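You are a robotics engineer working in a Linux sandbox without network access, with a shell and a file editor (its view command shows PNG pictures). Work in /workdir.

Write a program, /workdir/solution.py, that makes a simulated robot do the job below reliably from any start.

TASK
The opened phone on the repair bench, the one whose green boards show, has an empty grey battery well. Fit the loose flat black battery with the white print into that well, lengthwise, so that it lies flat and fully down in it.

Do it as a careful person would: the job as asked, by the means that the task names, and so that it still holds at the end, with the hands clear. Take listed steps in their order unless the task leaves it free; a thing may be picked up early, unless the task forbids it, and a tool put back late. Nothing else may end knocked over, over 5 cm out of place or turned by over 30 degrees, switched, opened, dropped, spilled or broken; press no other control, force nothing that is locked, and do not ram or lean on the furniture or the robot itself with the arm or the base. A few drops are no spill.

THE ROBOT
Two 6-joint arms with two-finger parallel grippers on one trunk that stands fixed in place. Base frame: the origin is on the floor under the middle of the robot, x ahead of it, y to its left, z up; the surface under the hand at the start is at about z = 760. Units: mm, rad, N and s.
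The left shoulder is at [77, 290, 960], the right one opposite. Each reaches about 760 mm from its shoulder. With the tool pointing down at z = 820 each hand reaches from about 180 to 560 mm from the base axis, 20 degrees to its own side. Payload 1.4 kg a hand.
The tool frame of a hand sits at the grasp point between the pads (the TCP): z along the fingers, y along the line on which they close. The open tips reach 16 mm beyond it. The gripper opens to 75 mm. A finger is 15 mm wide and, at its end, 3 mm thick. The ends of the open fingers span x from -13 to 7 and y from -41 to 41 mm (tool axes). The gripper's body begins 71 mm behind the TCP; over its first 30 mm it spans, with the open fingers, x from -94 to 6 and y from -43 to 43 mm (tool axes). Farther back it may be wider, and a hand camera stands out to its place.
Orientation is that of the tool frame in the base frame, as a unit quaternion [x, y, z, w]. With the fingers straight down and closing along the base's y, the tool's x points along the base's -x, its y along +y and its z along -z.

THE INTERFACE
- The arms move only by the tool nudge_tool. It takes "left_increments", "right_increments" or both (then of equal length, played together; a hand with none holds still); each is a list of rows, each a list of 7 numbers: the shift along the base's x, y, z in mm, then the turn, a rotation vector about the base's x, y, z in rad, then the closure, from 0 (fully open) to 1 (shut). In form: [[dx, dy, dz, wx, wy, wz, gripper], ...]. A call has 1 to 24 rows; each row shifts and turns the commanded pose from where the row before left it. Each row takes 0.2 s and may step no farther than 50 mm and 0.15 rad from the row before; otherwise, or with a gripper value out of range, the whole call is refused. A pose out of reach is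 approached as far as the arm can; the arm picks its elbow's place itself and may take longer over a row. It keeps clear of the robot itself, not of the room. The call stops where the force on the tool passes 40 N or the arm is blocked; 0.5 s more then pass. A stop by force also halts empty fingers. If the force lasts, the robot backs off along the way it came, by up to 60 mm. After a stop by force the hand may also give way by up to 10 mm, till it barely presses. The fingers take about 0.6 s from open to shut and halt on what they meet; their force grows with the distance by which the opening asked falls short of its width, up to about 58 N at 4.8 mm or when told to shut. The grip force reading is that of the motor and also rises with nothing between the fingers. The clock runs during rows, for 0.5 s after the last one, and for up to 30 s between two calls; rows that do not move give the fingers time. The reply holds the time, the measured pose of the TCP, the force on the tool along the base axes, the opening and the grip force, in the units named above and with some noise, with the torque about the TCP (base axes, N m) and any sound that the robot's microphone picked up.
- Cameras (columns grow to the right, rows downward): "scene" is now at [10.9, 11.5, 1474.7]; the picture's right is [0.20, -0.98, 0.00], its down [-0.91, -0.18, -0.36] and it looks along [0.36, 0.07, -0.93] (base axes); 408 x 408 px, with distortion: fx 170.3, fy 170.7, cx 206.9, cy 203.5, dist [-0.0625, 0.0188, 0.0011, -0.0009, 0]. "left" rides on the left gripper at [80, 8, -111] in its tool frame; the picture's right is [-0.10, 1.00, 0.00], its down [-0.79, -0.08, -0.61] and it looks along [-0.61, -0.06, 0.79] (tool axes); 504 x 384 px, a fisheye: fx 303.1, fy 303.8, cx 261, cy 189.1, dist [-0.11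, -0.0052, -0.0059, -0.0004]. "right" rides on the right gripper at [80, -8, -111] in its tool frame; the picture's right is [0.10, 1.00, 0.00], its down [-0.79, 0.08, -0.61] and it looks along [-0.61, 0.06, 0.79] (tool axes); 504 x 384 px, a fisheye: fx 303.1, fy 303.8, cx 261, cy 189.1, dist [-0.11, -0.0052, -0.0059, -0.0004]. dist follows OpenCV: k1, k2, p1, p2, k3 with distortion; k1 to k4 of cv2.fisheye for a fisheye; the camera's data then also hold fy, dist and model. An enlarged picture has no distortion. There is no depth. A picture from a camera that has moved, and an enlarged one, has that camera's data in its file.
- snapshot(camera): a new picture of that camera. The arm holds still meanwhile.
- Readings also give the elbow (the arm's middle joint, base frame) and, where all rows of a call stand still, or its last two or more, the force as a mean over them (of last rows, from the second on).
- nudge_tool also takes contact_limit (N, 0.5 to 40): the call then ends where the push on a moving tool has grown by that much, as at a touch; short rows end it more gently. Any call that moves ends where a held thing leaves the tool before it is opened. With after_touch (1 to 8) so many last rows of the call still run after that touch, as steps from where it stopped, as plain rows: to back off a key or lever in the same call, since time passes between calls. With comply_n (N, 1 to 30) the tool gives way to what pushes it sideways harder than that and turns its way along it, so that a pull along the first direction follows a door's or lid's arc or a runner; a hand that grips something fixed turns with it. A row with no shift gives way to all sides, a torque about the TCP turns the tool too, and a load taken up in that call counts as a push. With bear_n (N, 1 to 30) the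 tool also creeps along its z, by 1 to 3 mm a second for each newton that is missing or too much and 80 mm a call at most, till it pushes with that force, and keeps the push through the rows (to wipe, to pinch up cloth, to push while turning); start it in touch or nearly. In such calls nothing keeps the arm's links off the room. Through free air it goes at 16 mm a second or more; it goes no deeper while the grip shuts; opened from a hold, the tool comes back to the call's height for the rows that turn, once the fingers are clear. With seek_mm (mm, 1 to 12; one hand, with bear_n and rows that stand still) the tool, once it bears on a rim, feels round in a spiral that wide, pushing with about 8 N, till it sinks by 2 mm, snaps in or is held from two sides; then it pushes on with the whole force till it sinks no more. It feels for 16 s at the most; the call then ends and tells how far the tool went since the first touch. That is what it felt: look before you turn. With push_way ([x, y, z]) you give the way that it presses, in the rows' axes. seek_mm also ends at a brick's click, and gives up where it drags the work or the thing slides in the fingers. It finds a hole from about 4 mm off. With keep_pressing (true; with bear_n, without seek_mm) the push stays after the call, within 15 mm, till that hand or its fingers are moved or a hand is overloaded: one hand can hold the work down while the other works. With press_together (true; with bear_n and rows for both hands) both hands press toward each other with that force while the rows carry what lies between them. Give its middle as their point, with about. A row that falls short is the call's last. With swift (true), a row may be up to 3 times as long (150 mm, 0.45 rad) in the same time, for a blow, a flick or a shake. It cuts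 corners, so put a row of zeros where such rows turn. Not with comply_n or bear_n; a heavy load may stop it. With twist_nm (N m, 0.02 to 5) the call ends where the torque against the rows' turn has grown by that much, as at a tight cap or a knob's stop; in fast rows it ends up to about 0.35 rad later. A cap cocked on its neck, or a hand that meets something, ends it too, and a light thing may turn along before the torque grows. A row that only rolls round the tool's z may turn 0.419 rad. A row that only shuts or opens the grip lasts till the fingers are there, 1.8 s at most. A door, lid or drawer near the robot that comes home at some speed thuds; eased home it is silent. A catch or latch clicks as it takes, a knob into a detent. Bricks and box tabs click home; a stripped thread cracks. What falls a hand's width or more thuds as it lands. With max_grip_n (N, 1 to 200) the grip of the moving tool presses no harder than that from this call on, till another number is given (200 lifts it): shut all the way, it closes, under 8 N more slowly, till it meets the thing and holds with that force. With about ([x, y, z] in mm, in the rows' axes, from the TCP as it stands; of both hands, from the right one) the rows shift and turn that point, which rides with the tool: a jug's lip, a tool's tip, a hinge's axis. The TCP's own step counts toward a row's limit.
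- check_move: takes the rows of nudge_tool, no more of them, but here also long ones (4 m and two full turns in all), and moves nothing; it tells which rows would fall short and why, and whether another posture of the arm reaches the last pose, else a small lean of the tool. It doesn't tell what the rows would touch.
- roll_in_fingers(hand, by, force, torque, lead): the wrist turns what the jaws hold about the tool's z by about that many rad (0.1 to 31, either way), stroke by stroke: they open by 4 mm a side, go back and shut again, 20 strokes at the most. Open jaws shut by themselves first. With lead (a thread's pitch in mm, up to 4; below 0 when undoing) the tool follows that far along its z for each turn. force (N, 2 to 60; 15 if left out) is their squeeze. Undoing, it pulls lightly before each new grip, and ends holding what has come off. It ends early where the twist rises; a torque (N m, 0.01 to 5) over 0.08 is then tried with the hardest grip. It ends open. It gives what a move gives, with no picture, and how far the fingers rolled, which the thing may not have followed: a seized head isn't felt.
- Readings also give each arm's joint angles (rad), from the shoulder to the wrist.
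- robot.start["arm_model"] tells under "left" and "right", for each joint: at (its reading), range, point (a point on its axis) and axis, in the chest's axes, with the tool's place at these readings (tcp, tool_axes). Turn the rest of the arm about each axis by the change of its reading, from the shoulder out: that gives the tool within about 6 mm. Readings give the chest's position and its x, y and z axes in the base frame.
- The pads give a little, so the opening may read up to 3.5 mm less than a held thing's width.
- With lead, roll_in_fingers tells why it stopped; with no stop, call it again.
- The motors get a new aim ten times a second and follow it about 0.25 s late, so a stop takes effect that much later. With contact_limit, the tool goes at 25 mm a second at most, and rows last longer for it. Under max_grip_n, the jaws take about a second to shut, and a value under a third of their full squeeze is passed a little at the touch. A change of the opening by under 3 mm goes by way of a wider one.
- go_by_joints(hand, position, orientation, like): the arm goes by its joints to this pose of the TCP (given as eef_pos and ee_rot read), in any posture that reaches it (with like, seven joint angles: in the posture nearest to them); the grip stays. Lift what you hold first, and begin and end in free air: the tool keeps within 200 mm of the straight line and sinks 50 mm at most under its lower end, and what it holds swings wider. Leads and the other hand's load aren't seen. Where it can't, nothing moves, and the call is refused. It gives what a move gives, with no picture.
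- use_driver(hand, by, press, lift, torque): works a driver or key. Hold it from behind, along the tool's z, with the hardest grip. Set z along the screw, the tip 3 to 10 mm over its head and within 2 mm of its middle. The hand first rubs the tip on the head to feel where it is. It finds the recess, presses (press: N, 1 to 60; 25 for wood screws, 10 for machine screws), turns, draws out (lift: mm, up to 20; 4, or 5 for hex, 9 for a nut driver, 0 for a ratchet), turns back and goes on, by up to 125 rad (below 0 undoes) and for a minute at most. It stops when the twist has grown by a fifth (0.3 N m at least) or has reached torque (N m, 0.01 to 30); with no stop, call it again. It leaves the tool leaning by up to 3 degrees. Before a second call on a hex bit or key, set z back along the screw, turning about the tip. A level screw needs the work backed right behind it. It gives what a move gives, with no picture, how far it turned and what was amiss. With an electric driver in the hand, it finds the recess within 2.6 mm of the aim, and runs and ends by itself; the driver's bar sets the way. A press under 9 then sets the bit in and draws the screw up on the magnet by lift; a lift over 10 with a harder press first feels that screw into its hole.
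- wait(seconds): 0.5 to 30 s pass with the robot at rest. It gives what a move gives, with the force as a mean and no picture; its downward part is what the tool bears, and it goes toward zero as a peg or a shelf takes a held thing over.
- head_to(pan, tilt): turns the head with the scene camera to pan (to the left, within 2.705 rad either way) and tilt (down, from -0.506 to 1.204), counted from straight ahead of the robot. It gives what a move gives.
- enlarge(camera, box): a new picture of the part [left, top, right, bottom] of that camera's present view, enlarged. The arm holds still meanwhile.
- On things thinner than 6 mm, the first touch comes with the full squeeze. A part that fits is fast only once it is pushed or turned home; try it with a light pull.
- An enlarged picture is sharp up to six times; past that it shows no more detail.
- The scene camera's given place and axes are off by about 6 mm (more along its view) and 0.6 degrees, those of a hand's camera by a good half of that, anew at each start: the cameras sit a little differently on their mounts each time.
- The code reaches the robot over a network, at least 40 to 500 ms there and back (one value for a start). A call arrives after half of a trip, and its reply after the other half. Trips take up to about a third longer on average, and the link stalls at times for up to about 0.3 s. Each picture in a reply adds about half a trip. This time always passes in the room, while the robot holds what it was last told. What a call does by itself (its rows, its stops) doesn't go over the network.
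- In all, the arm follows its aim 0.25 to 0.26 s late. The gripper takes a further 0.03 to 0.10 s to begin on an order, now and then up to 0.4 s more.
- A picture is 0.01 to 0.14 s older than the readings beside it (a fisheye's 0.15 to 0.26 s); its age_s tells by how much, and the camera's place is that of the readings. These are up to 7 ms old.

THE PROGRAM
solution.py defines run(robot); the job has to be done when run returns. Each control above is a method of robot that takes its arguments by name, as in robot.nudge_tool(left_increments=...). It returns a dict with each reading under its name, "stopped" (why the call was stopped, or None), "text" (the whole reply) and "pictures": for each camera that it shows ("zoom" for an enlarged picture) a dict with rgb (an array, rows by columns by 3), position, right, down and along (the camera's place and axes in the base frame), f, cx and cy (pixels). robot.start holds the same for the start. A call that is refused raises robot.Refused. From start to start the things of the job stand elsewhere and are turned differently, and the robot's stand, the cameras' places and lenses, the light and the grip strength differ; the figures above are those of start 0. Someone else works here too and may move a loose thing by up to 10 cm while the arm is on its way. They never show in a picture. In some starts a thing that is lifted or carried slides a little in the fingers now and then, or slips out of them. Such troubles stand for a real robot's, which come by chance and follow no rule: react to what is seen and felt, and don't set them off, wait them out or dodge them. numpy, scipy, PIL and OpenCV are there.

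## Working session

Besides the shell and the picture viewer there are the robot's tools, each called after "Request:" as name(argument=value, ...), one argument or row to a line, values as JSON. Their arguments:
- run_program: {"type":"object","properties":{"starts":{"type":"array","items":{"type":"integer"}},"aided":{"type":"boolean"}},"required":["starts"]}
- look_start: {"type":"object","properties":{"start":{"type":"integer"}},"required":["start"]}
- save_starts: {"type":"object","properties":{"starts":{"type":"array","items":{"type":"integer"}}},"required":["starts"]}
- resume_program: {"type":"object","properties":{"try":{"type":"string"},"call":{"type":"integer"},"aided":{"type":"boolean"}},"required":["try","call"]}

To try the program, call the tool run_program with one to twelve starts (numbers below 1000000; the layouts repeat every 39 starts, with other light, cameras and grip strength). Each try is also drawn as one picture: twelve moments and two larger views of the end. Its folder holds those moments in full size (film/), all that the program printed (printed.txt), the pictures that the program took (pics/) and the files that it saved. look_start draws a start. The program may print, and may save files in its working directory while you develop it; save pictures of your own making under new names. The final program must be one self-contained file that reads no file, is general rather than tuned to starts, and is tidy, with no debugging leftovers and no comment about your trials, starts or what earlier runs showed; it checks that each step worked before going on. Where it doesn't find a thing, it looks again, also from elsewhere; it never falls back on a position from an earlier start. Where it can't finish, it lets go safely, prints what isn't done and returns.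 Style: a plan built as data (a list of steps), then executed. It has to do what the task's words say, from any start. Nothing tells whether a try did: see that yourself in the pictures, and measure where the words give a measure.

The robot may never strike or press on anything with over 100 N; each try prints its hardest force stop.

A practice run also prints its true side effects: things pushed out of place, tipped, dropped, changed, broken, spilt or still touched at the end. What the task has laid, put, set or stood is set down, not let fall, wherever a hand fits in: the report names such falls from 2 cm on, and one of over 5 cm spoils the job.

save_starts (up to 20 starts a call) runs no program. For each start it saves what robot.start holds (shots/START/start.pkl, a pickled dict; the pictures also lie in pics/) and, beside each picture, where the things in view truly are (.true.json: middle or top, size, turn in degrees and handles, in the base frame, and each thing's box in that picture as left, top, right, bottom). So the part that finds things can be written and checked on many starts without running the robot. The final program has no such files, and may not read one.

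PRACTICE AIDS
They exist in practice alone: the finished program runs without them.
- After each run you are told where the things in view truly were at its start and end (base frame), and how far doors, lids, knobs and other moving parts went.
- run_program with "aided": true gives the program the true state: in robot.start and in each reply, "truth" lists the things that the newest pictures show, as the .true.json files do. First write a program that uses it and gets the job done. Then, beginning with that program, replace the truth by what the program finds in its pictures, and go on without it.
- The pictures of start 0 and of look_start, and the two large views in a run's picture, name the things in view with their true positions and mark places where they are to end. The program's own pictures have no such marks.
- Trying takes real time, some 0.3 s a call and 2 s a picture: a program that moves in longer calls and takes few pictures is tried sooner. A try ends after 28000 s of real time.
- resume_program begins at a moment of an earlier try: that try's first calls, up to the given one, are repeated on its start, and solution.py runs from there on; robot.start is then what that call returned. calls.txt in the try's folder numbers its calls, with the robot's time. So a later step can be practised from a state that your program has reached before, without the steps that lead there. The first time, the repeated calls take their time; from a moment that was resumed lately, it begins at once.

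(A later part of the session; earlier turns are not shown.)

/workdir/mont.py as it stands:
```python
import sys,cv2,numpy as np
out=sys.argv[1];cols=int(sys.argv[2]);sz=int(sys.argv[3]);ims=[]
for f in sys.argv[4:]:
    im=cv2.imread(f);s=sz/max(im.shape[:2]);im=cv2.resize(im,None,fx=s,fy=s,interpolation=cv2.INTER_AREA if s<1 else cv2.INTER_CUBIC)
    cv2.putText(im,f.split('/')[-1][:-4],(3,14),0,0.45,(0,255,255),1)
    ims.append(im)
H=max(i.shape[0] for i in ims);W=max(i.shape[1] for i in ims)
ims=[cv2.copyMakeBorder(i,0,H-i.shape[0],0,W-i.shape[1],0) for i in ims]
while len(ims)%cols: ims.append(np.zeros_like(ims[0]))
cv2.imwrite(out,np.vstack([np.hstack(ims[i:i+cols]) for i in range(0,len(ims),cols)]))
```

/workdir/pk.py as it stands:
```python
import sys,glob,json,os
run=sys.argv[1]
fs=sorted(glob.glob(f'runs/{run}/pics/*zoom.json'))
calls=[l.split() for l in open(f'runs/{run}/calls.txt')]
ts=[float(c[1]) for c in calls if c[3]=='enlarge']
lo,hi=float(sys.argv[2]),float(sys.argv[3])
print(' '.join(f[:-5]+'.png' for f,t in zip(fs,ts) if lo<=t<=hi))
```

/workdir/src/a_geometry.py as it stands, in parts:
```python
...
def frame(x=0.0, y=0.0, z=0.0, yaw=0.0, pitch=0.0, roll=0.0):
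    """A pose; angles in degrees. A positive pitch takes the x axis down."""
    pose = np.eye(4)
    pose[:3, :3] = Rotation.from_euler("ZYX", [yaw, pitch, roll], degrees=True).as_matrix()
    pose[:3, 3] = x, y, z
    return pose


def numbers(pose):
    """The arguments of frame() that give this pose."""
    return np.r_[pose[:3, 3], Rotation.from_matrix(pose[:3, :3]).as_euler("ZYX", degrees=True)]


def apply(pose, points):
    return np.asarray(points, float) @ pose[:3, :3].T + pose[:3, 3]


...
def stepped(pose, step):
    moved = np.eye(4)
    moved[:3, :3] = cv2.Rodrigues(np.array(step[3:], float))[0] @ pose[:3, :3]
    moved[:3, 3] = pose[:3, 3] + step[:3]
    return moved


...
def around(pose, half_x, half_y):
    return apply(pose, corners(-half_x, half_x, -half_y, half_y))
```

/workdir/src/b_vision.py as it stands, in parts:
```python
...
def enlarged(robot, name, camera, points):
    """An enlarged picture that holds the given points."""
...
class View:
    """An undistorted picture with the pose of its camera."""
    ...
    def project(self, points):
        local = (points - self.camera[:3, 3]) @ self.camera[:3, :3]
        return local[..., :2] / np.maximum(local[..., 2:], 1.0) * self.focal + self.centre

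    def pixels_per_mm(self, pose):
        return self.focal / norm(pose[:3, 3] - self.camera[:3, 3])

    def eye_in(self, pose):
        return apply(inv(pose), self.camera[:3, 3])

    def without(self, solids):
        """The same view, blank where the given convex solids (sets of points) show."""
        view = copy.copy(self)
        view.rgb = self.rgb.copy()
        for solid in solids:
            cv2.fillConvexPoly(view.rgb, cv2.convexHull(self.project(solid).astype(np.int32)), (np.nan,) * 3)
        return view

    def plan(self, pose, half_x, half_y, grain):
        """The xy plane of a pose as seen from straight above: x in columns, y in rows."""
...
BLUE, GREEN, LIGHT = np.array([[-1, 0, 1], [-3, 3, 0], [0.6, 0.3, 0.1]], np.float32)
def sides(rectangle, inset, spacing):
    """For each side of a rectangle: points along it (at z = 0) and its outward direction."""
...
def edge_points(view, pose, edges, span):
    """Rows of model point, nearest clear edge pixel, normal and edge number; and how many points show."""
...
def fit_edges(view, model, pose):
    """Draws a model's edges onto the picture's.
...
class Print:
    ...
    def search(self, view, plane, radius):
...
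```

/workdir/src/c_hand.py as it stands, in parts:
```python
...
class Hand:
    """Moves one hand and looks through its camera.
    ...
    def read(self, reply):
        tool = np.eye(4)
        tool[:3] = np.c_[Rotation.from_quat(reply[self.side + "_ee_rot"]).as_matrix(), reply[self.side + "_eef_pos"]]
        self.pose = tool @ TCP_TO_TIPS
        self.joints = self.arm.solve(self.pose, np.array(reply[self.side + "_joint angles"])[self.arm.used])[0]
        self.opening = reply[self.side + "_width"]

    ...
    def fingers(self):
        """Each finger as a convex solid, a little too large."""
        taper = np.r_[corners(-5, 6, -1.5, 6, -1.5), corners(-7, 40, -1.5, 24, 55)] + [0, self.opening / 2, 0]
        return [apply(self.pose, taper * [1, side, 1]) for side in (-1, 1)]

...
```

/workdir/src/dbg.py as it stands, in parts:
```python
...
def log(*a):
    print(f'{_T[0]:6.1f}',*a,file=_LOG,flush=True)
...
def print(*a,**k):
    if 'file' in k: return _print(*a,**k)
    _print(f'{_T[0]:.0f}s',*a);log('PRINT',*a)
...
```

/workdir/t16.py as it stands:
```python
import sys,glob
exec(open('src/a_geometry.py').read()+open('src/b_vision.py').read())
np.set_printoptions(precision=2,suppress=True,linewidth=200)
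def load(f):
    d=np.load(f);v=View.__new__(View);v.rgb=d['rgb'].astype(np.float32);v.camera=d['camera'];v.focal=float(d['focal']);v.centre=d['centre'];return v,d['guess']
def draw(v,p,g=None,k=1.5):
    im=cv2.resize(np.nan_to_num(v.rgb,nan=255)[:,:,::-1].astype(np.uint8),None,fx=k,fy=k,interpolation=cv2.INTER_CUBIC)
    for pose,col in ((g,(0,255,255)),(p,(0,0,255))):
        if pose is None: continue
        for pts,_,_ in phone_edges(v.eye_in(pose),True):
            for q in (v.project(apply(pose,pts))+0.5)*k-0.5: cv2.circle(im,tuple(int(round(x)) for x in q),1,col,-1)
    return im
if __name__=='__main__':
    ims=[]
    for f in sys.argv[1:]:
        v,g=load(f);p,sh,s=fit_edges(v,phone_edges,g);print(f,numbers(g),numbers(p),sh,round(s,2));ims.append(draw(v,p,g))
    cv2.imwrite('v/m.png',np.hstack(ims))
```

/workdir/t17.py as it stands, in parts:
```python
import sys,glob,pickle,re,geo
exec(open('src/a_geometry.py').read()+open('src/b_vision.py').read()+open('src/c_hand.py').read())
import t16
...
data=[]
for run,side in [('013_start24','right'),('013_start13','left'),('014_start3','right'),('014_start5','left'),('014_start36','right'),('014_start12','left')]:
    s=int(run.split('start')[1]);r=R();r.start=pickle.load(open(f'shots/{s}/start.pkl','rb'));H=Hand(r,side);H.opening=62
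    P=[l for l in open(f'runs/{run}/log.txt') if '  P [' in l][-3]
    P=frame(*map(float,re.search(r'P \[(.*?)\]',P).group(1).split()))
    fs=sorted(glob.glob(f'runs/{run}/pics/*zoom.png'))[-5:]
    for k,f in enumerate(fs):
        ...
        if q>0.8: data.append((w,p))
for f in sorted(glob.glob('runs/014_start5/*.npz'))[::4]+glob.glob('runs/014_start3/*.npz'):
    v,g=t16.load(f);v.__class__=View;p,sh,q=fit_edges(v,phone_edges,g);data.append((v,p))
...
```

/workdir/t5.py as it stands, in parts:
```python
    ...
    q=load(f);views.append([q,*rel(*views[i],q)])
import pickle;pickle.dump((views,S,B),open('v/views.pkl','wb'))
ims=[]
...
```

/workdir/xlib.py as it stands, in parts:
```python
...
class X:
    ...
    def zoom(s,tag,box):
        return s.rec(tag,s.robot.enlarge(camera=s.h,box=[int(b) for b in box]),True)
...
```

```bash
cd /workdir && cat > t18.py <<'E'
import sys,glob,pickle,re,geo
exec(open('src/a_geometry.py').read()+open('src/b_vision.py').read()+open('src/c_hand.py').read())
import t16
class R: pass
data=[]
for run,side in [('013_start24','right'),('013_start13','left'),('014_start3','right'),('014_start5','left'),('014_start36','right'),('014_start12','left')]:
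    s=int(run.split('start')[1]);r=R();r.start=pickle.load(open(f'shots/{s}/start.pkl','rb'));H=Hand(r,side);H.opening=62
    P=[l for l in open(f'runs/{run}/log.txt') if '  P [' in l][-3]
    P=frame(*map(float,re.search(r'P \[(.*?)\]',P).group(1).split()))
    fs=sorted(glob.glob(f'runs/{run}/pics/*zoom.png'))[-5:]
    for k,f in enumerate(fs):
        v=View(geo.load(f[:-4]));H.pose=v.camera@inv(H.mount);H.opening=62 if k<3 else 75
        w=v.without(H.fingers());p,sh,q=fit_edges(w,phone_edges,P)
        if q>0.8: data.append((w,p))
for f in sorted(glob.glob('runs/014_start5/*.npz'))[::4]+glob.glob('runs/014_start3/*.npz'):
    v,g=t16.load(f);v.__class__=View;p,sh,q=fit_edges(v,phone_edges,g);data.append((v,p))
pickle.dump([(v.rgb.astype(np.float16),v.camera,v.focal,v.centre,p) for v,p in data],open('v/views.pkl','wb'))
ims=[]
for k in (0,5,8,15,20,25,30,33):
    v,p=data[k]
    im=v.plan(p@frame(55,0,5.2,90),44,20,0.12)
    im=np.clip(255*(im/255)**0.7,0,255)[:,:,::-1].astype(np.uint8).copy();cv2.putText(im,str(v.eye_in(p).round()),(3,14),0,0.5,(0,255,255),1);ims.append(im)
cv2.imwrite('v/m.png',np.vstack([np.hstack(ims[i:i+2]) for i in range(0,8,2)]))
E
python t18.py
```

```text
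(no output)
```

View /workdir/v/m.png

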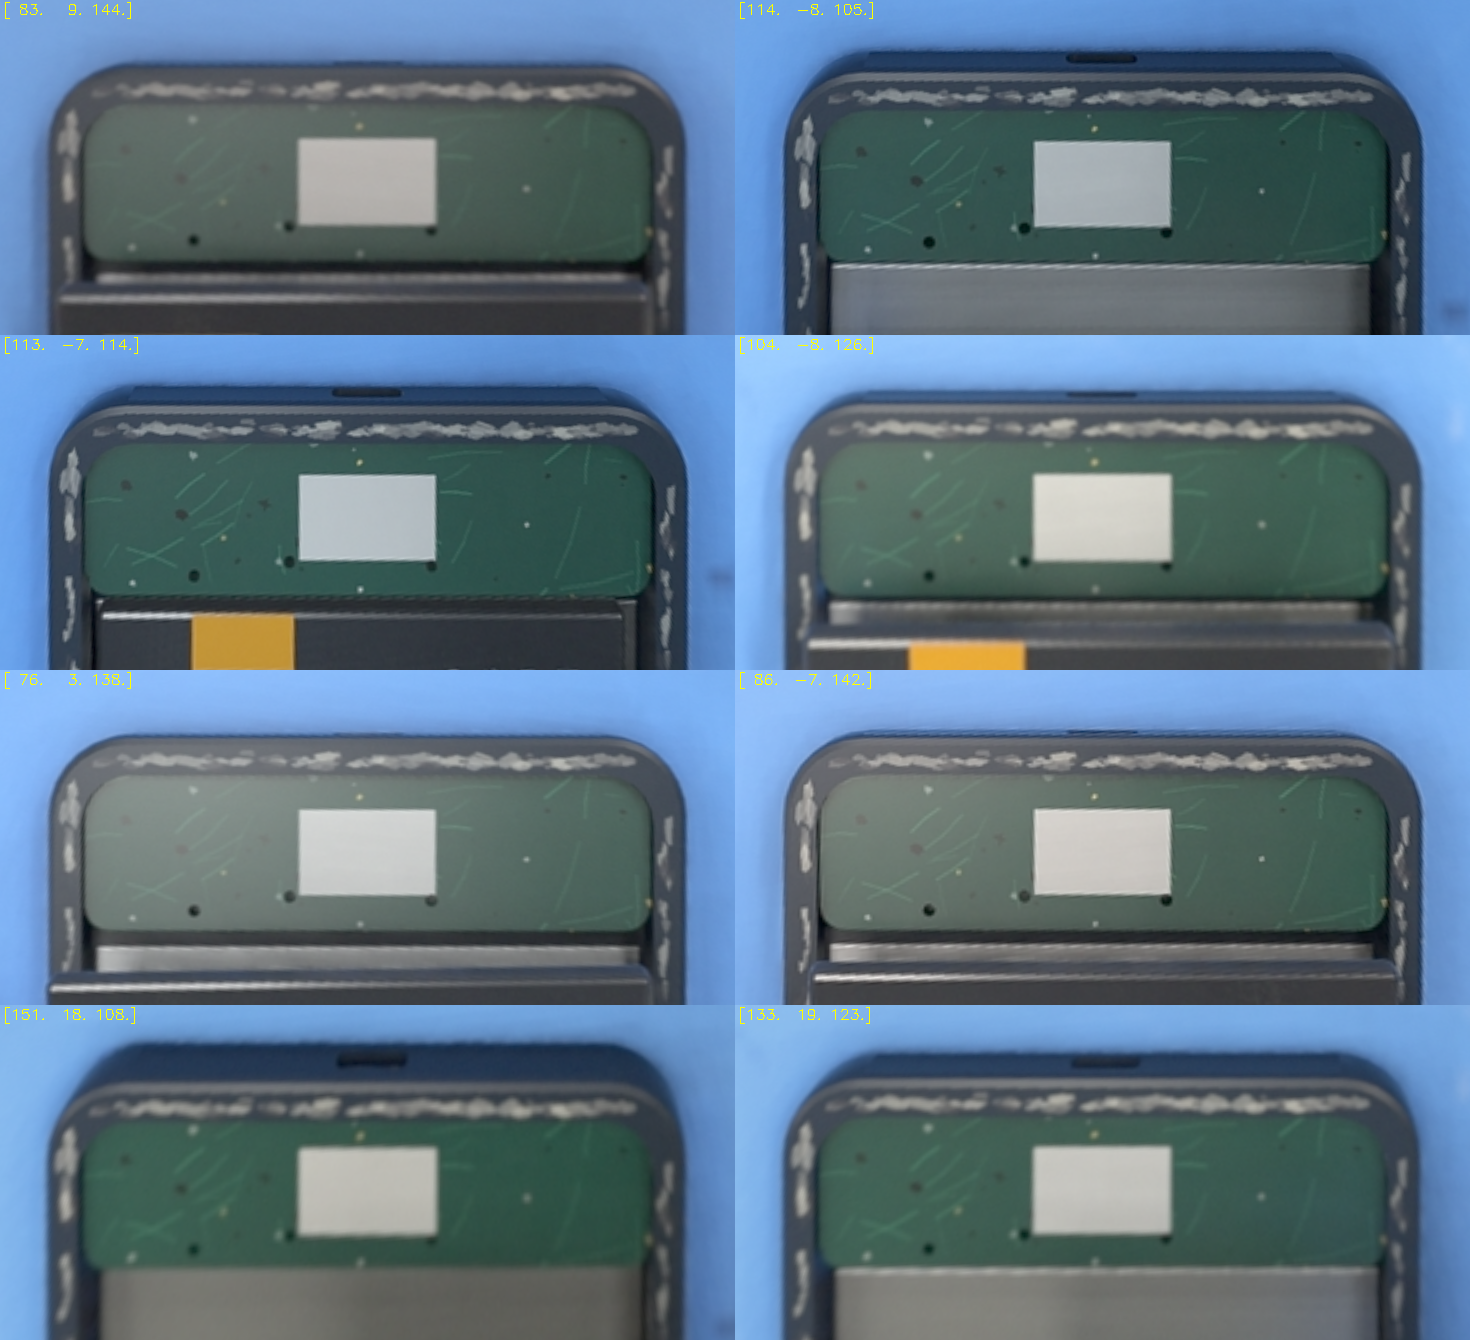

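```bash
cd /workdir && cat > t19.py <<'E'
import sys,glob,pickle
exec(open('src/a_geometry.py').read()+open('src/b_vision.py').read())
np.set_printoptions(precision=2,suppress=True,linewidth=200)
views=[]
for rgb,cam,f,c,p in pickle.load(open('v/views.pkl','rb')):
    v=View.__new__(View);v.rgb=rgb.astype(np.float32);v.camera=cam;v.focal=f;v.centre=c;views.append((v,p))
views=[views[k] for k in (0,2,4,5,7,8,9,10,13,15,17,19,20,24,25,28,30,31,32,33,34)]
names='sidez farx brinkx brinkz rimx rimz c0x0 c0x1 c0y0 c0y1 c0z c1x0 c1x1 c1y0 c1y1 c1z'.split()
q0=np.array([6.1,-91.4,43.7,5.2,62.5,6.8,48.15,58.4,-8.15,8.15,5.6,-79,-56.5,-8.25,24.2,5.6])
def model(q):
    d=dict(zip(names,q))
    out=list(sides((d['farx'],66.7,-38,38),13,4.0))
    e=[(out[k][0]+[0,0,d['sidez']],out[k][1],BLUE) for k in (0,2,3)]
    e[0]=(np.linspace(e[0][0][0],e[0][0][-1],39),)+e[0][1:];e[1]=(np.linspace(e[1][0][0],e[1][0][-1],39),)+e[1][1:]
    e.append((np.array([(d['brinkx'],y,d['brinkz']) for y in np.linspace(-28,28,14)]),np.array([1,0,0]),GREEN))
    e.append((np.array([(d['rimx'],y,d['rimz']) for y in np.linspace(-26,26,14)]),np.array([-1,0,0]),GREEN))
    for c in '01':
        for pts,o in sides([d['c'+c+k] for k in ('x0','x1','y0','y1')],1.5,1.3):
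            e.append((np.linspace(pts[0],pts[-1],8)+[0,0,d['c'+c+'z']],-o,LIGHT))
    return e
q=q0.copy();poses=[p for v,p in views]
for it in range(2):
    E=model(q);allp=np.concatenate([e[0] for e in E]);obs=[]
    for (v,_),p in zip(views,poses):
        f,_=edge_points(v,p,E,(1.8 if it==0 else 0.9)*v.pixels_per_mm(p))
        idx=np.array([np.argmin(norm(allp-r[:3],axis=1)) for r in f]);obs.append((idx,f))
    def res(x,split=False):
        pts=np.concatenate([e[0] for e in model(x[:len(q)])]);r=[]
        for k,((v,_),p,(idx,f)) in enumerate(zip(views,poses,obs)):
            pp=stepped(p,x[len(q)+6*k:len(q)+6*k+6]*[1,1,1,.01,.01,.01])
            r.append(np.sum((v.project(apply(pp,pts[idx]))-f[:,3:5])*f[:,5:7],1)/v.pixels_per_mm(p))
        if split: return r
        w=np.full(len(q),0.02);w[[0,2]]=5
        return np.r_[np.concatenate(r),(x[:len(q)]-q0)*w]
    s=least_squares(res,np.r_[q,np.zeros(6*len(views))],loss='cauchy',f_scale=0.1,max_nfev=25)
    R=res(s.x,True);q=s.x[:len(q)];poses=[stepped(p,s.x[len(q)+6*k:len(q)+6*k+6]*[1,1,1,.01,.01,.01]) for k,p in enumerate(poses)]
    print(dict(zip(names,q.round(2).tolist())))
for (v,p0),p,r,(idx,f) in zip(views,poses,R,obs):
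    print(v.eye_in(p).round(),numbers(inv(p0)@p),np.array([np.median(r[f[:,7]==k]) if (f[:,7]==k).sum()>3 else np.nan for k in range(13)]))
E
python t19.py
```

```text
{'sidez': 6.1, 'farx': -92.46, 'brinkx': 43.7, 'brinkz': 5.32, 'rimx': 62.33, 'rimz': 6.32, 'c0x0': 48.1, 'c0x1': 58.36, 'c0y0': -8.23, 'c0y1': 8.1, 'c0z': 5.7, 'c1x0': -79.62, 'c1x1': -57.05, 'c1y0': -8.26, 'c1y1': 24.28, 'c1z': 5.45}
{'sidez': 6.1, 'farx': -92.47, 'brinkx': 43.7, 'brinkz': 5.32, 'rimx': 62.29, 'rimz': 6.25, 'c0x0': 48.1, 'c0x1': 58.36, 'c0y0': -8.23, 'c0y1': 8.1, 'c0z': 5.7, 'c1x0': -79.62, 'c1x1': -57.05, 'c1y0': -8.26, 'c1y1': 24.28, 'c1z': 5.45}
[ 84.   8. 144.] [ 0.2  -0.01 -0.18  0.06 -0.34 -0.16] [ 0.02  0.03  0.01  0.07 -0.01  0.03  0.07  0.04  0.03  0.06  0.02  0.07  0.1 ]
[ 78.   8. 145.] [ 0.06 -0.01 -0.32  0.06 -0.32 -0.25] [ 0.01  0.02  0.03 -0.03 -0.13  0.03  0.05  0.04  0.04  0.05  0.01  0.06  0.1 ]
[ 74.  10. 179.] [ 0.08 -0.02 -0.36  0.06 -0.43 -0.45] [ 0.   -0.    0.04 -0.02 -0.25  0.03  0.04  0.03  0.04  0.1   0.01  0.06  0.13]
[114.  -8. 105.] [ 0.07  0.01 -0.2   0.   -0.18  0.05] [-0.01  0.   -0.02 -0.07 -0.02 -0.05 -0.03 -0.04 -0.04 -0.06  0.   -0.03 -0.01]
[115.  -8. 104.] [ 0.08  0.01 -0.19  0.01 -0.18  0.04] [-0.01 -0.   -0.01 -0.04 -0.03 -0.04 -0.02 -0.05 -0.04 -0.06 -0.01 -0.03 -0.02]
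[113.  -7. 114.] [ 0.27  0.   -0.09  0.02 -0.19 -0.01] [-0.    0.01 -0.02  0.09  0.06 -0.04 -0.02 -0.05 -0.04 -0.05 -0.01 -0.02 -0.04]
[114.  -7. 136.] [ 0.26  0.01 -0.08  0.02 -0.24 -0.01] [ 0.   -0.   -0.01  0.07  0.11 -0.05 -0.04 -0.06 -0.06 -0.05  0.01 -0.04 -0.05]
[ 79.   6. 141.] [ 0.11  0.01 -0.23  0.04 -0.27 -0.25] [-0.01 -0.02 -0.03 -0.03 -0.17 -0.06 -0.05 -0.08 -0.07 -0.04 -0.01 -0.08 -0.1 ]
[ 73.   2. 156.] [ 0.11  0.01 -0.22  0.03 -0.32 -0.26] [-0.01 -0.02 -0.01 -0.03 -0.28 -0.04 -0.11 -0.09 -0.01 -0.03 -0.01 -0.09 -0.1 ]
[104.  -9. 126.] [ 0.2   0.   -0.21  0.01 -0.23 -0.03] [0.04 0.05 0.02 0.24 0.1  0.06 0.06 0.07 0.07 0.03 0.   0.1  0.12]
[ 99.  -9. 125.] [ 0.17  0.01 -0.21  0.01 -0.25 -0.1 ] [0.03 0.05 0.01 0.11 0.14 0.06 0.09 0.07 0.04 0.04 0.01 0.09 0.13]
[ 98. -10. 159.] [ 0.27 -0.   -0.06  0.02 -0.41 -0.14] [0.01 0.02 0.02 0.05 0.2  0.04 0.09 0.06 0.03 0.04 0.01 0.12 0.14]
[ 76.   3. 138.] [ 0.06  0.   -0.31  0.05 -0.27 -0.17] [ 0.   -0.01  0.01  0.   -0.31 -0.02 -0.01 -0.02 -0.03  0.01 -0.02  0.   -0.02]
[ 67.   9. 163.] [ 0.09  0.   -0.28  0.05 -0.39 -0.31] [-0.   -0.02  0.01 -0.01 -0.05 -0.03 -0.03 -0.03 -0.03  0.04  0.   -0.02 -0.01]
[ 86.  -7. 141.] [ 0.23  0.02 -0.12 -0.   -0.31  0.02] [-0.02 -0.01 -0.02 -0.04 -0.1  -0.06 -0.05 -0.04 -0.03 -0.04 -0.01 -0.03 -0.07]
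[ 81.  -8. 156.] [ 0.14  0.01 -0.17  0.   -0.36  0.05] [-0.02 -0.03 -0.01 -0.03 -0.21 -0.06 -0.06 -0.05 -0.03 -0.04  0.01 -0.03 -0.06]
[152.  17. 107.] [-0.13 -0.25 -0.73  0.38 -0.68 -0.55] [ 0.    0.02   nan -0.01 -0.02  0.09  0.25  0.1   0.05   nan   nan   nan   nan]
[152.  16. 105.] [-0.12 -0.27 -0.78  0.41 -0.74 -0.6 ] [-0.    0.01   nan -0.02 -0.04  0.1   0.25  0.07  0.05   nan   nan   nan   nan]
[150.  18. 104.] [-0.12 -0.27 -0.75  0.39 -0.67 -0.55] [ 0.01  0.01   nan -0.04 -0.02  0.1   0.21  0.05  0.06   nan   nan   nan   nan]
[134.  18. 123.] [-0.01 -0.09 -0.3   0.16 -0.18 -0.3 ] [ 0.01 -0.     nan -0.05 -0.03  0.07  0.    0.04  0.21   nan   nan   nan   nan]
[100.   1. 142.] [ 0.2  -0.31 -0.21  0.41 -0.26 -0.15] [-0.   -0.02  0.    0.01  0.09 -0.05 -0.09 -0.09 -0.03   nan   nan   nan   nan]
```

```bash
cd /workdir && sed -e "s/d\['c'+c+'z'\]/d['c0z']/" -e "s/w\[\[0,2\]\]=5/w[[1,2]]=5;w[0]=0.3/" -e "s/e.append((np.array(\[(d\['rimx'\],y,d\['rimz'\]) for y in np.linspace(-26,26,14)\]),np.array(\[-1,0,0\]),GREEN))/e.append((np.array([(d['rimx'],y,d['brinkz']) for y in np.linspace(-20,28,14)]),np.array([-1,0,0]),GREEN))/" -e "s/62.5,6.8/-43.7,6.8/" t19.py > t20.py && python t20.py
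```

```text
{'sidez': 6.1, 'farx': -92.44, 'brinkx': 43.7, 'brinkz': 5.3, 'rimx': -44.33, 'rimz': 6.8, 'c0x0': 48.07, 'c0x1': 58.32, 'c0y0': -8.24, 'c0y1': 8.11, 'c0z': 5.53, 'c1x0': -79.5, 'c1x1': -56.95, 'c1y0': -8.26, 'c1y1': 24.26, 'c1z': 5.6}
{'sidez': 6.1, 'farx': -92.45, 'brinkx': 43.7, 'brinkz': 5.3, 'rimx': -44.34, 'rimz': 6.8, 'c0x0': 48.07, 'c0x1': 58.32, 'c0y0': -8.24, 'c0y1': 8.11, 'c0z': 5.53, 'c1x0': -79.5, 'c1x1': -56.95, 'c1y0': -8.27, 'c1y1': 24.26, 'c1z': 5.6}
[ 84.   8. 144.] [ 0.19 -0.   -0.16  0.05 -0.33 -0.17] [ 0.02  0.03  0.02  0.07 -0.07  0.04  0.08  0.03  0.03  0.06  0.03  0.06  0.1 ]
[ 78.   8. 145.] [ 0.07 -0.   -0.28  0.05 -0.31 -0.24] [ 0.02  0.03  0.04 -0.02 -0.11  0.02  0.05  0.04  0.05  0.05  0.02  0.05  0.09]
[ 74.  10. 179.] [ 0.1  -0.02 -0.35  0.05 -0.41 -0.47] [ 0.01  0.01  0.03  0.01  0.05  0.03  0.04  0.02  0.05  0.1  -0.02  0.07  0.15]
[114.  -8. 105.] [ 0.03  0.02 -0.19  0.   -0.19  0.  ] [-0.01 -0.   -0.02 -0.12 -0.05 -0.04 -0.05 -0.04  0.   -0.05  0.02 -0.03 -0.03]
[115.  -8. 103.] [ 0.05  0.02 -0.17  0.   -0.19 -0.05] [-0.01 -0.   -0.02 -0.1  -0.08 -0.04 -0.05 -0.04 -0.01 -0.05  0.01 -0.04 -0.03]
[113.  -7. 114.] [ 0.22  0.01 -0.09  0.02 -0.21 -0.06] [-0.01  0.   -0.02  0.02  0.   -0.04  0.   -0.05 -0.04 -0.04  0.01 -0.02 -0.05]
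[114.  -7. 136.] [ 0.21  0.01 -0.09  0.02 -0.25 -0.04] [-0.01 -0.   -0.02  0.03  0.01 -0.05 -0.02 -0.05 -0.06 -0.05  0.02 -0.03 -0.05]
[ 79.   6. 141.] [ 0.13  0.01 -0.2   0.04 -0.26 -0.25] [-0.01 -0.02 -0.02 -0.01 -0.02 -0.05 -0.07 -0.09 -0.05 -0.04 -0.01 -0.08 -0.1 ]
[ 73.   2. 156.] [ 0.11  0.01 -0.22  0.03 -0.31 -0.26] [-0.01 -0.02 -0.02 -0.01  0.11 -0.04 -0.09 -0.09 -0.01 -0.04 -0.03 -0.08 -0.08]
[104.  -9. 126.] [ 0.08  0.01 -0.24  0.01 -0.25 -0.06] [ 0.03  0.03  0.02  0.13 -0.01  0.05  0.2   0.08 -0.03  0.04  0.03  0.11  0.12]
[ 99.  -9. 125.] [ 0.1   0.01 -0.22  0.01 -0.26 -0.14] [ 0.03  0.04  0.01  0.05 -0.    0.05  0.16  0.08  0.    0.04  0.03  0.09  0.12]
[ 98. -10. 159.] [ 0.24 -0.   -0.08  0.02 -0.41 -0.16] [0.   0.02 0.01 0.02 0.06 0.04 0.12 0.07 0.02 0.04 0.   0.13 0.15]
[ 76.   3. 138.] [ 0.07  0.01 -0.29  0.04 -0.26 -0.22] [ 0.01 -0.    0.01  0.02 -0.04 -0.02 -0.   -0.02 -0.02  0.02 -0.03 -0.   -0.02]
[ 67.   9. 163.] [ 0.1   0.01 -0.27  0.04 -0.37 -0.34] [ 0.   -0.02  0.02  0.02  0.03 -0.02 -0.02 -0.04 -0.03  0.04 -0.02 -0.02  0.01]
[ 86.  -7. 141.] [ 0.24  0.02 -0.09  0.   -0.31 -0.03] [-0.01 -0.   -0.02 -0.04 -0.1  -0.06 -0.05 -0.04 -0.02 -0.04 -0.01 -0.03 -0.07]
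[ 81.  -8. 156.] [ 0.16  0.01 -0.16  0.   -0.35 -0.  ] [-0.02 -0.02 -0.01 -0.01  0.07 -0.07 -0.07 -0.05 -0.02 -0.04 -0.02 -0.03 -0.05]
[152.  17. 107.] [-0.16 -0.19 -0.58  0.29 -0.48 -0.48] [ 0.01  0.02   nan -0.     nan  0.09  0.05  0.12  0.19   nan   nan   nan   nan]
[152.  16. 105.] [-0.15 -0.2  -0.63  0.31 -0.53 -0.53] [-0.    0.01   nan -0.     nan  0.1   0.04  0.1   0.21   nan   nan   nan   nan]
[150.  18. 104.] [-0.15 -0.22 -0.66  0.32 -0.54 -0.53] [ 0.01  0.01   nan -0.02   nan  0.12  0.03  0.05  0.21   nan   nan   nan   nan]
[134.  18. 123.] [-0.04 -0.12 -0.34  0.18 -0.24 -0.24] [ 0.01 -0.01   nan -0.09   nan  0.08 -0.02  0.04  0.25   nan   nan   nan   nan]
[100.   1. 142.] [ 0.16 -0.31 -0.24  0.4  -0.26 -0.15] [-0.02 -0.02  0.   -0.02   nan -0.05 -0.06 -0.08 -0.04   nan   nan   nan   nan]
```

```bash
cd /workdir && cut -c1-200 runs/014_start5/log.txt | grep -n -B12 -A12 '747' | head -70; python mont.py v/m.png 3 500 $(python pk.py 014_start5 325 345)
```

```text
139- 309.6 STEP find the phone and the battery
140- 315.9   search phone 300 1.35 [400.   98.  133.5]
141- 315.9   grasp ('left', 8, 20, 31, 128)
142- 315.9 STEP pick up the battery
143- 315.9   grasp ('left', 8, 20, 31, 128)
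144- 325.9   search battery 130 0.87 [496.5   9.4   8.5]
145- 325.9   printsearch 130 0.68 [501.6   9.1   8.5]
146- 325.9   B [507.1   9.5 758.2   6.9   3.4   3.3] tips [-27.9   4.4  55.9   2.8 -23.2  -3.9] [1. 1. 1. 1.]
147- 330.1   B [502.   17.2 750.    7.2   5.2   4.7] tips [  2.8  -6.4  28.1   0.1 -21.4  -1.3] [1. 1. 1. 1.]
148- 331.9   printsearch 25 0.46 [523.4   5.8   2.7]
149- 331.9   B [514.7   6.5 761.7   7.    3.6   2.9] tips [ -9.9  11.4   3.3  -0.9 -18.1   2.2] [0. 0. 0. 0.]
150- 335.9   printsearch 25 0.44 [494.9  13.1  10. ]
151: 335.9   B [502.3  15.  747.3   7.1   5.7   5.1] tips [  8.1  -7.6  34.4   0.7 -22.1  -2.4] [0.  0.  0.7 0.1]
152- 339.8   printsearch 25 0.39 [ 522.9    1.5 -175.9]
153- 339.8 PRINT Could not pick up the battery: the battery does not show clearly.
154- 339.8 RECOVER
155- 345.3   search battery 130 0.97 [509.8   3.8   7.1]
156- 345.3   printsearch 130 0.75 [512.9   3.2   7.1]
157- 345.3   grasp ('left', 7, 30, 53, 171)
158- 345.3 STEP pick up the battery
159- 345.3   grasp ('left', 7, 30, 53, 171)
160- 349.6   search battery 130 0.6 [612.8 -54.9  97.1]
161- 349.6   printsearch 130 0.32 [ 609.8  -55.3 -175.9]
162- 349.6 PRINT Could not pick up the battery: the battery is not where it was.
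163- 349.6 RECOVER
```

View /workdir/v/m.png

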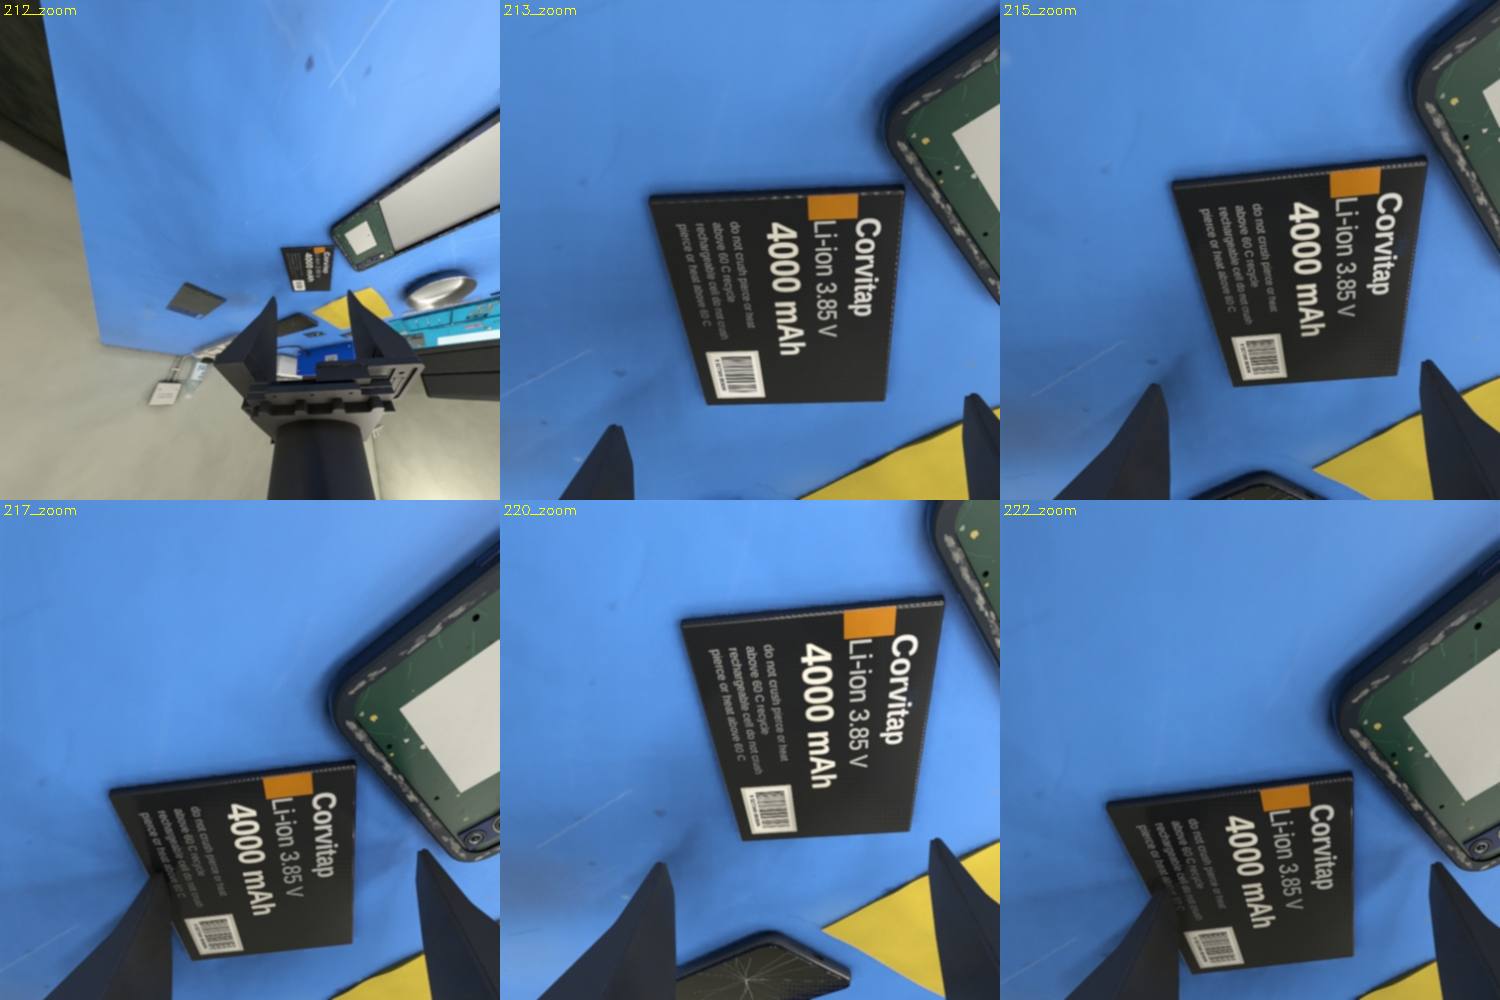

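```bash
cd /workdir && sed -n 209,224p runs/014_start5/calls.txt | cut -c1-420; for k in 212 213 215 217 220 222; do python -c "
import json,numpy as np;d=json.load(open('runs/014_start5/pics/${k}_zoom.json'));print({k:(np.round(v,3).tolist() if not isinstance(v,str) else v) for k,v in d.items()})"; done; sed -n 143,153p runs/014_start5/log.txt
```

```text
209 375.2 s nudge_tool
210 375.4 s enlarge
211 379.2 s nudge_tool
212 379.4 s enlarge
213 381.9 s nudge_tool
214 382.1 s enlarge
215 385.8 s nudge_tool
216 386.0 s enlarge
217 387.1 s enlarge
218 387.6 s enlarge
219 389.5 s enlarge
220 392.7 s nudge_tool
221 395.5 s nudge_tool
222 397.3 s nudge_tool
223 398.6 s nudge_tool
224 400.0 s nudge_tool
{'position': [366.8, -0.7, 908.6], 'right': [-0.05, 0.998, 0.029], 'down': [0.537, 0.002, 0.844], 'along': [0.842, 0.057, -0.536], 'f': 145.6, 'cx': 312.0, 'cy': 312.0, 'age_s': 0.201}
{'position': [366.8, -0.7, 908.6], 'right': [-0.049, 0.998, 0.029], 'down': [0.537, 0.002, 0.844], 'along': [0.842, 0.057, -0.536], 'f': 687.7, 'cx': 288.8, 'cy': 492.9, 'age_s': 0.19}
{'position': [399.3, -1.6, 877.6], 'right': [-0.019, 0.996, 0.086], 'down': [0.596, -0.057, 0.801], 'along': [0.802, 0.067, -0.593], 'f': 524.4, 'cx': 287.7, 'cy': 435.9, 'age_s': 0.202}
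{'position': [398.0, 3.1, 869.7], 'right': [-0.018, 0.994, 0.11], 'down': [0.621, -0.075, 0.78], 'along': [0.784, 0.082, -0.616], 'f': 512.1, 'cx': 287.1, 'cy': 423.4, 'age_s': 0.213}
{'position': [405.3, -4.2, 879.8], 'right': [-0.021, 0.997, 0.077], 'down': [0.591, -0.05, 0.805], 'along': [0.806, 0.062, -0.588], 'f': 530.7, 'cx': 295.0, 'cy': 415.0, 'age_s': 0.203}
{'position': [398.1, 0.7, 873.5], 'right': [-0.017, 0.993, 0.114], 'down': [0.62, -0.079, 0.78], 'along': [0.784, 0.084, -0.615], 'f': 525.7, 'cx': 296.9, 'cy': 438.5, 'age_s': 0.207}
 315.9   grasp ('left', 8, 20, 31, 128)
 325.9   search battery 130 0.87 [496.5   9.4   8.5]
 325.9   printsearch 130 0.68 [501.6   9.1   8.5]
 325.9   B [507.1   9.5 758.2   6.9   3.4   3.3] tips [-27.9   4.4  55.9   2.8 -23.2  -3.9] [1. 1. 1. 1.]
 330.1   B [502.   17.2 750.    7.2   5.2   4.7] tips [  2.8  -6.4  28.1   0.1 -21.4  -1.3] [1. 1. 1. 1.]
 331.9   printsearch 25 0.46 [523.4   5.8   2.7]
 331.9   B [514.7   6.5 761.7   7.    3.6   2.9] tips [ -9.9  11.4   3.3  -0.9 -18.1   2.2] [0. 0. 0. 0.]
 335.9   printsearch 25 0.44 [494.9  13.1  10. ]
 335.9   B [502.3  15.  747.3   7.1   5.7   5.1] tips [  8.1  -7.6  34.4   0.7 -22.1  -2.4] [0.  0.  0.7 0.1]
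 339.8   printsearch 25 0.39 [ 522.9    1.5 -175.9]
 339.8 PRINT Could not pick up the battery: the battery does not show clearly.
```

```bash
cd /workdir && grep -n -E ' 3(2[5-9]|3[0-9])\.' runs/014_start5/calls.txt; cp solution.py v/solution_dbg_014.py; cat > src/x4.py <<'E'
np.set_printoptions(precision=1,suppress=True,linewidth=200)
def run(robot):
    s=robot.start
    print(s['text'])
    B=frame(505,13,755,7,4,4)
    for k in range(4):
        cam=robot.snapshot(camera='left')['pictures']['left']
        v=enlarged(robot,'left',cam,around(B,70,60))
        p,sh,_=fit_edges(v,battery_edges,B);p,sh,_=fit_edges(v,battery_edges,p)
        r=robot.wait(seconds=0.5)
        print(r['time_s'],numbers(p),sh,v.camera[:3,3],np.round(r['left_joint angles'],3).tolist(),r['left_wrist_force'])
E
cat src/a_geometry.py src/b_vision.py src/x4.py > solution.py
```

```text
181:181 325.9 s nudge_tool
182:182 326.1 s enlarge
183:183 327.6 s enlarge
184:184 330.1 s nudge_tool
185:185 330.3 s enlarge
186:186 331.9 s nudge_tool
187:187 332.2 s enlarge
188:188 335.9 s nudge_tool
189:189 336.1 s enlarge
190:190 339.8 s nudge_tool
```

Request:
resume_program(
  try="014_start5",
  call=184,
  aided=true,
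)

```text
start 5: the program ran to its end; ended at 335 s after 12 calls; force stops 0; side effects: none; picture: runs/015_start5/film.png
truly, at the start (base frame, mm): fitted battery middle [518.0, -13.0, 762.0], turned 9.0 degrees; phone battery well top [409.0, 101.0, 762.0], turned 135.0 degrees; flux tin lid middle [378.0, 350.0, 776.0], turned 135.0 degrees; flux tin middle [378.0, 350.0, 768.0], turned 135.0 degrees; opened phone middle [417.0, 92.0, 763.0], turned 135.0 degrees; steel parts dish middle [516.0, 198.0, 768.0], turned 135.0 degrees; nylon spudger middle [465.0, 351.0, 762.0], turned 137.0 degrees; opening pick middle [484.0, 399.0, 763.0], turned -175.0 degrees; SIM card tray middle [544.0, 331.0, 764.0], turned 136.0 degrees; straight tweezers leg middle [572.0, 243.0, 764.0], turned to -0.0 degrees (shut 0.0, open 2.0); straight tweezers middle [564.0, 252.0, 761.0], turned 133.0 degrees; speaker module middle [429.0, 450.0, 765.0], turned 125.0 degrees; glass dish middle [283.0, 481.0, 775.0], turned 135.0 degrees; SIM card tray middle [567.0, 342.0, 764.0], turned 138.0 degrees; opening pick middle [531.0, 402.0, 763.0], turned 135.0 degrees; camera module middle [457.0, 466.0, 765.0], turned 155.0 degrees
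truly, at the end (base frame, mm): fitted battery middle [512.0, 2.0, 762.0], turned 10.0 degrees; phone battery well top [407.0, 102.0, 762.0], turned 135.0 degrees; opened phone middle [416.0, 93.0, 763.0], turned 135.0 degrees; yellow screen cloth middle [618.0, 105.0, 761.0]; steel parts dish middle [516.0, 198.0, 768.0], turned 135.0 degrees; cracked screen glass middle [707.0, -35.0, 769.0], turned -134.0 degrees; cracked phone middle [707.0, -35.0, 764.0], turned -134.0 degrees; straight tweezers leg middle [572.0, 243.0, 764.0], turned to -0.0 degrees (shut 0.0, open 2.0); straight tweezers middle [564.0, 252.0, 761.0], turned 133.0 degrees; inner cover middle [629.0, -219.0, 761.0], turned 135.0 degrees; corroded main board middle [764.0, 42.0, 761.0], turned 129.0 degrees; sticky main board middle [742.0, 148.0, 761.0], turned 145.0 degrees; SIM card tray middle [544.0, 331.0, 764.0], turned 136.0 degrees; steel opening pick middle [704.0, 281.0, 763.0], turned 155.0 degrees; SIM card tray middle [567.0, 342.0, 764.0], turned 138.0 degrees; nylon spudger middle [465.0, 351.0, 762.0], turned 137.0 degrees
truly, parts that move: straight tweezers leg turns from 0 (shut) to 2 (open) degrees: -0 at the start, -0 to -0 on the way, -0 at the end; battery test button slides from 0 (shut) to 2 (open) mm: -0 at the start, -0 to -0 on the way, -0 at the end
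time_s: 326.3
left_eef_pos: [508.9, 6.8, 798.0]
left_ee_rot: [-0.054, 0.988, 0.034, 0.143]
left_wrist_force: [2.7, -2.6, 2.4]
left_ft_torque: [0.02, 0.0, 0.02]
left_width: 74.7
left_grip_force: 0.1
left_joint angles: [0.597, 1.267, 0.0, 0.531, 1.154, 1.798, 0.686]
left_elbow: [285.7, 146.6, 1039.0]
right_eef_pos: [265.0, -381.7, 994.1]
right_ee_rot: [-0.001, 1.0, -0.003, -0.001]
right_wrist_force: [1.1, 0.8, -0.5]
right_ft_torque: [0.01, 0.01, 0.01]
right_width: 75.0
right_grip_force: 0.0
right_joint angles: [-0.314, -0.038, 0.0, 1.808, 1.372, 1.576, -0.314]
right_elbow: [68.6, -306.0, 1223.8]
left joints allow a turn about the tool's z of: [0.175, -1.396]
chest position: [-0.1, 0.2, 960.0]
chest axes: [[1.0, 0.0, 0.0], [0.0, 1.0, 0.0], [0.0, 0.0, 1.0]]
head pan, tilt: [0.0, 1.049]
328.8 [520.4  10.1 760.    7.2   3.6   3. ] [1. 1. 1. 1.] [399.4  -1.6 879. ] [0.597, 1.267, 0.0, 0.546, 1.152, 1.798, 0.686] [4.3, -4.0, 0.8]
330.8 [520.6   9.9 760.3   7.2   3.6   3. ] [1. 1. 1. 1.] [399.4  -1.5 878.9] [0.597, 1.267, 0.0, 0.546, 1.152, 1.798, 0.686] [3.6, -4.1, 1.0]
332.8 [520.6   9.8 760.2   7.2   3.6   3. ] [1. 1. 1. 1.] [399.4  -1.4 878.8] [0.597, 1.267, 0.0, 0.546, 1.152, 1.798, 0.686] [5.0, -3.0, 0.6]
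334.9 [520.6   9.8 760.2   7.2   3.6   3. ] [1. 1. 1. 1.] [399.4  -1.3 878.7] [0.597, 1.267, 0.0, 0.548, 1.152, 1.798, 0.686] [4.3, -3.2, 0.9]
```

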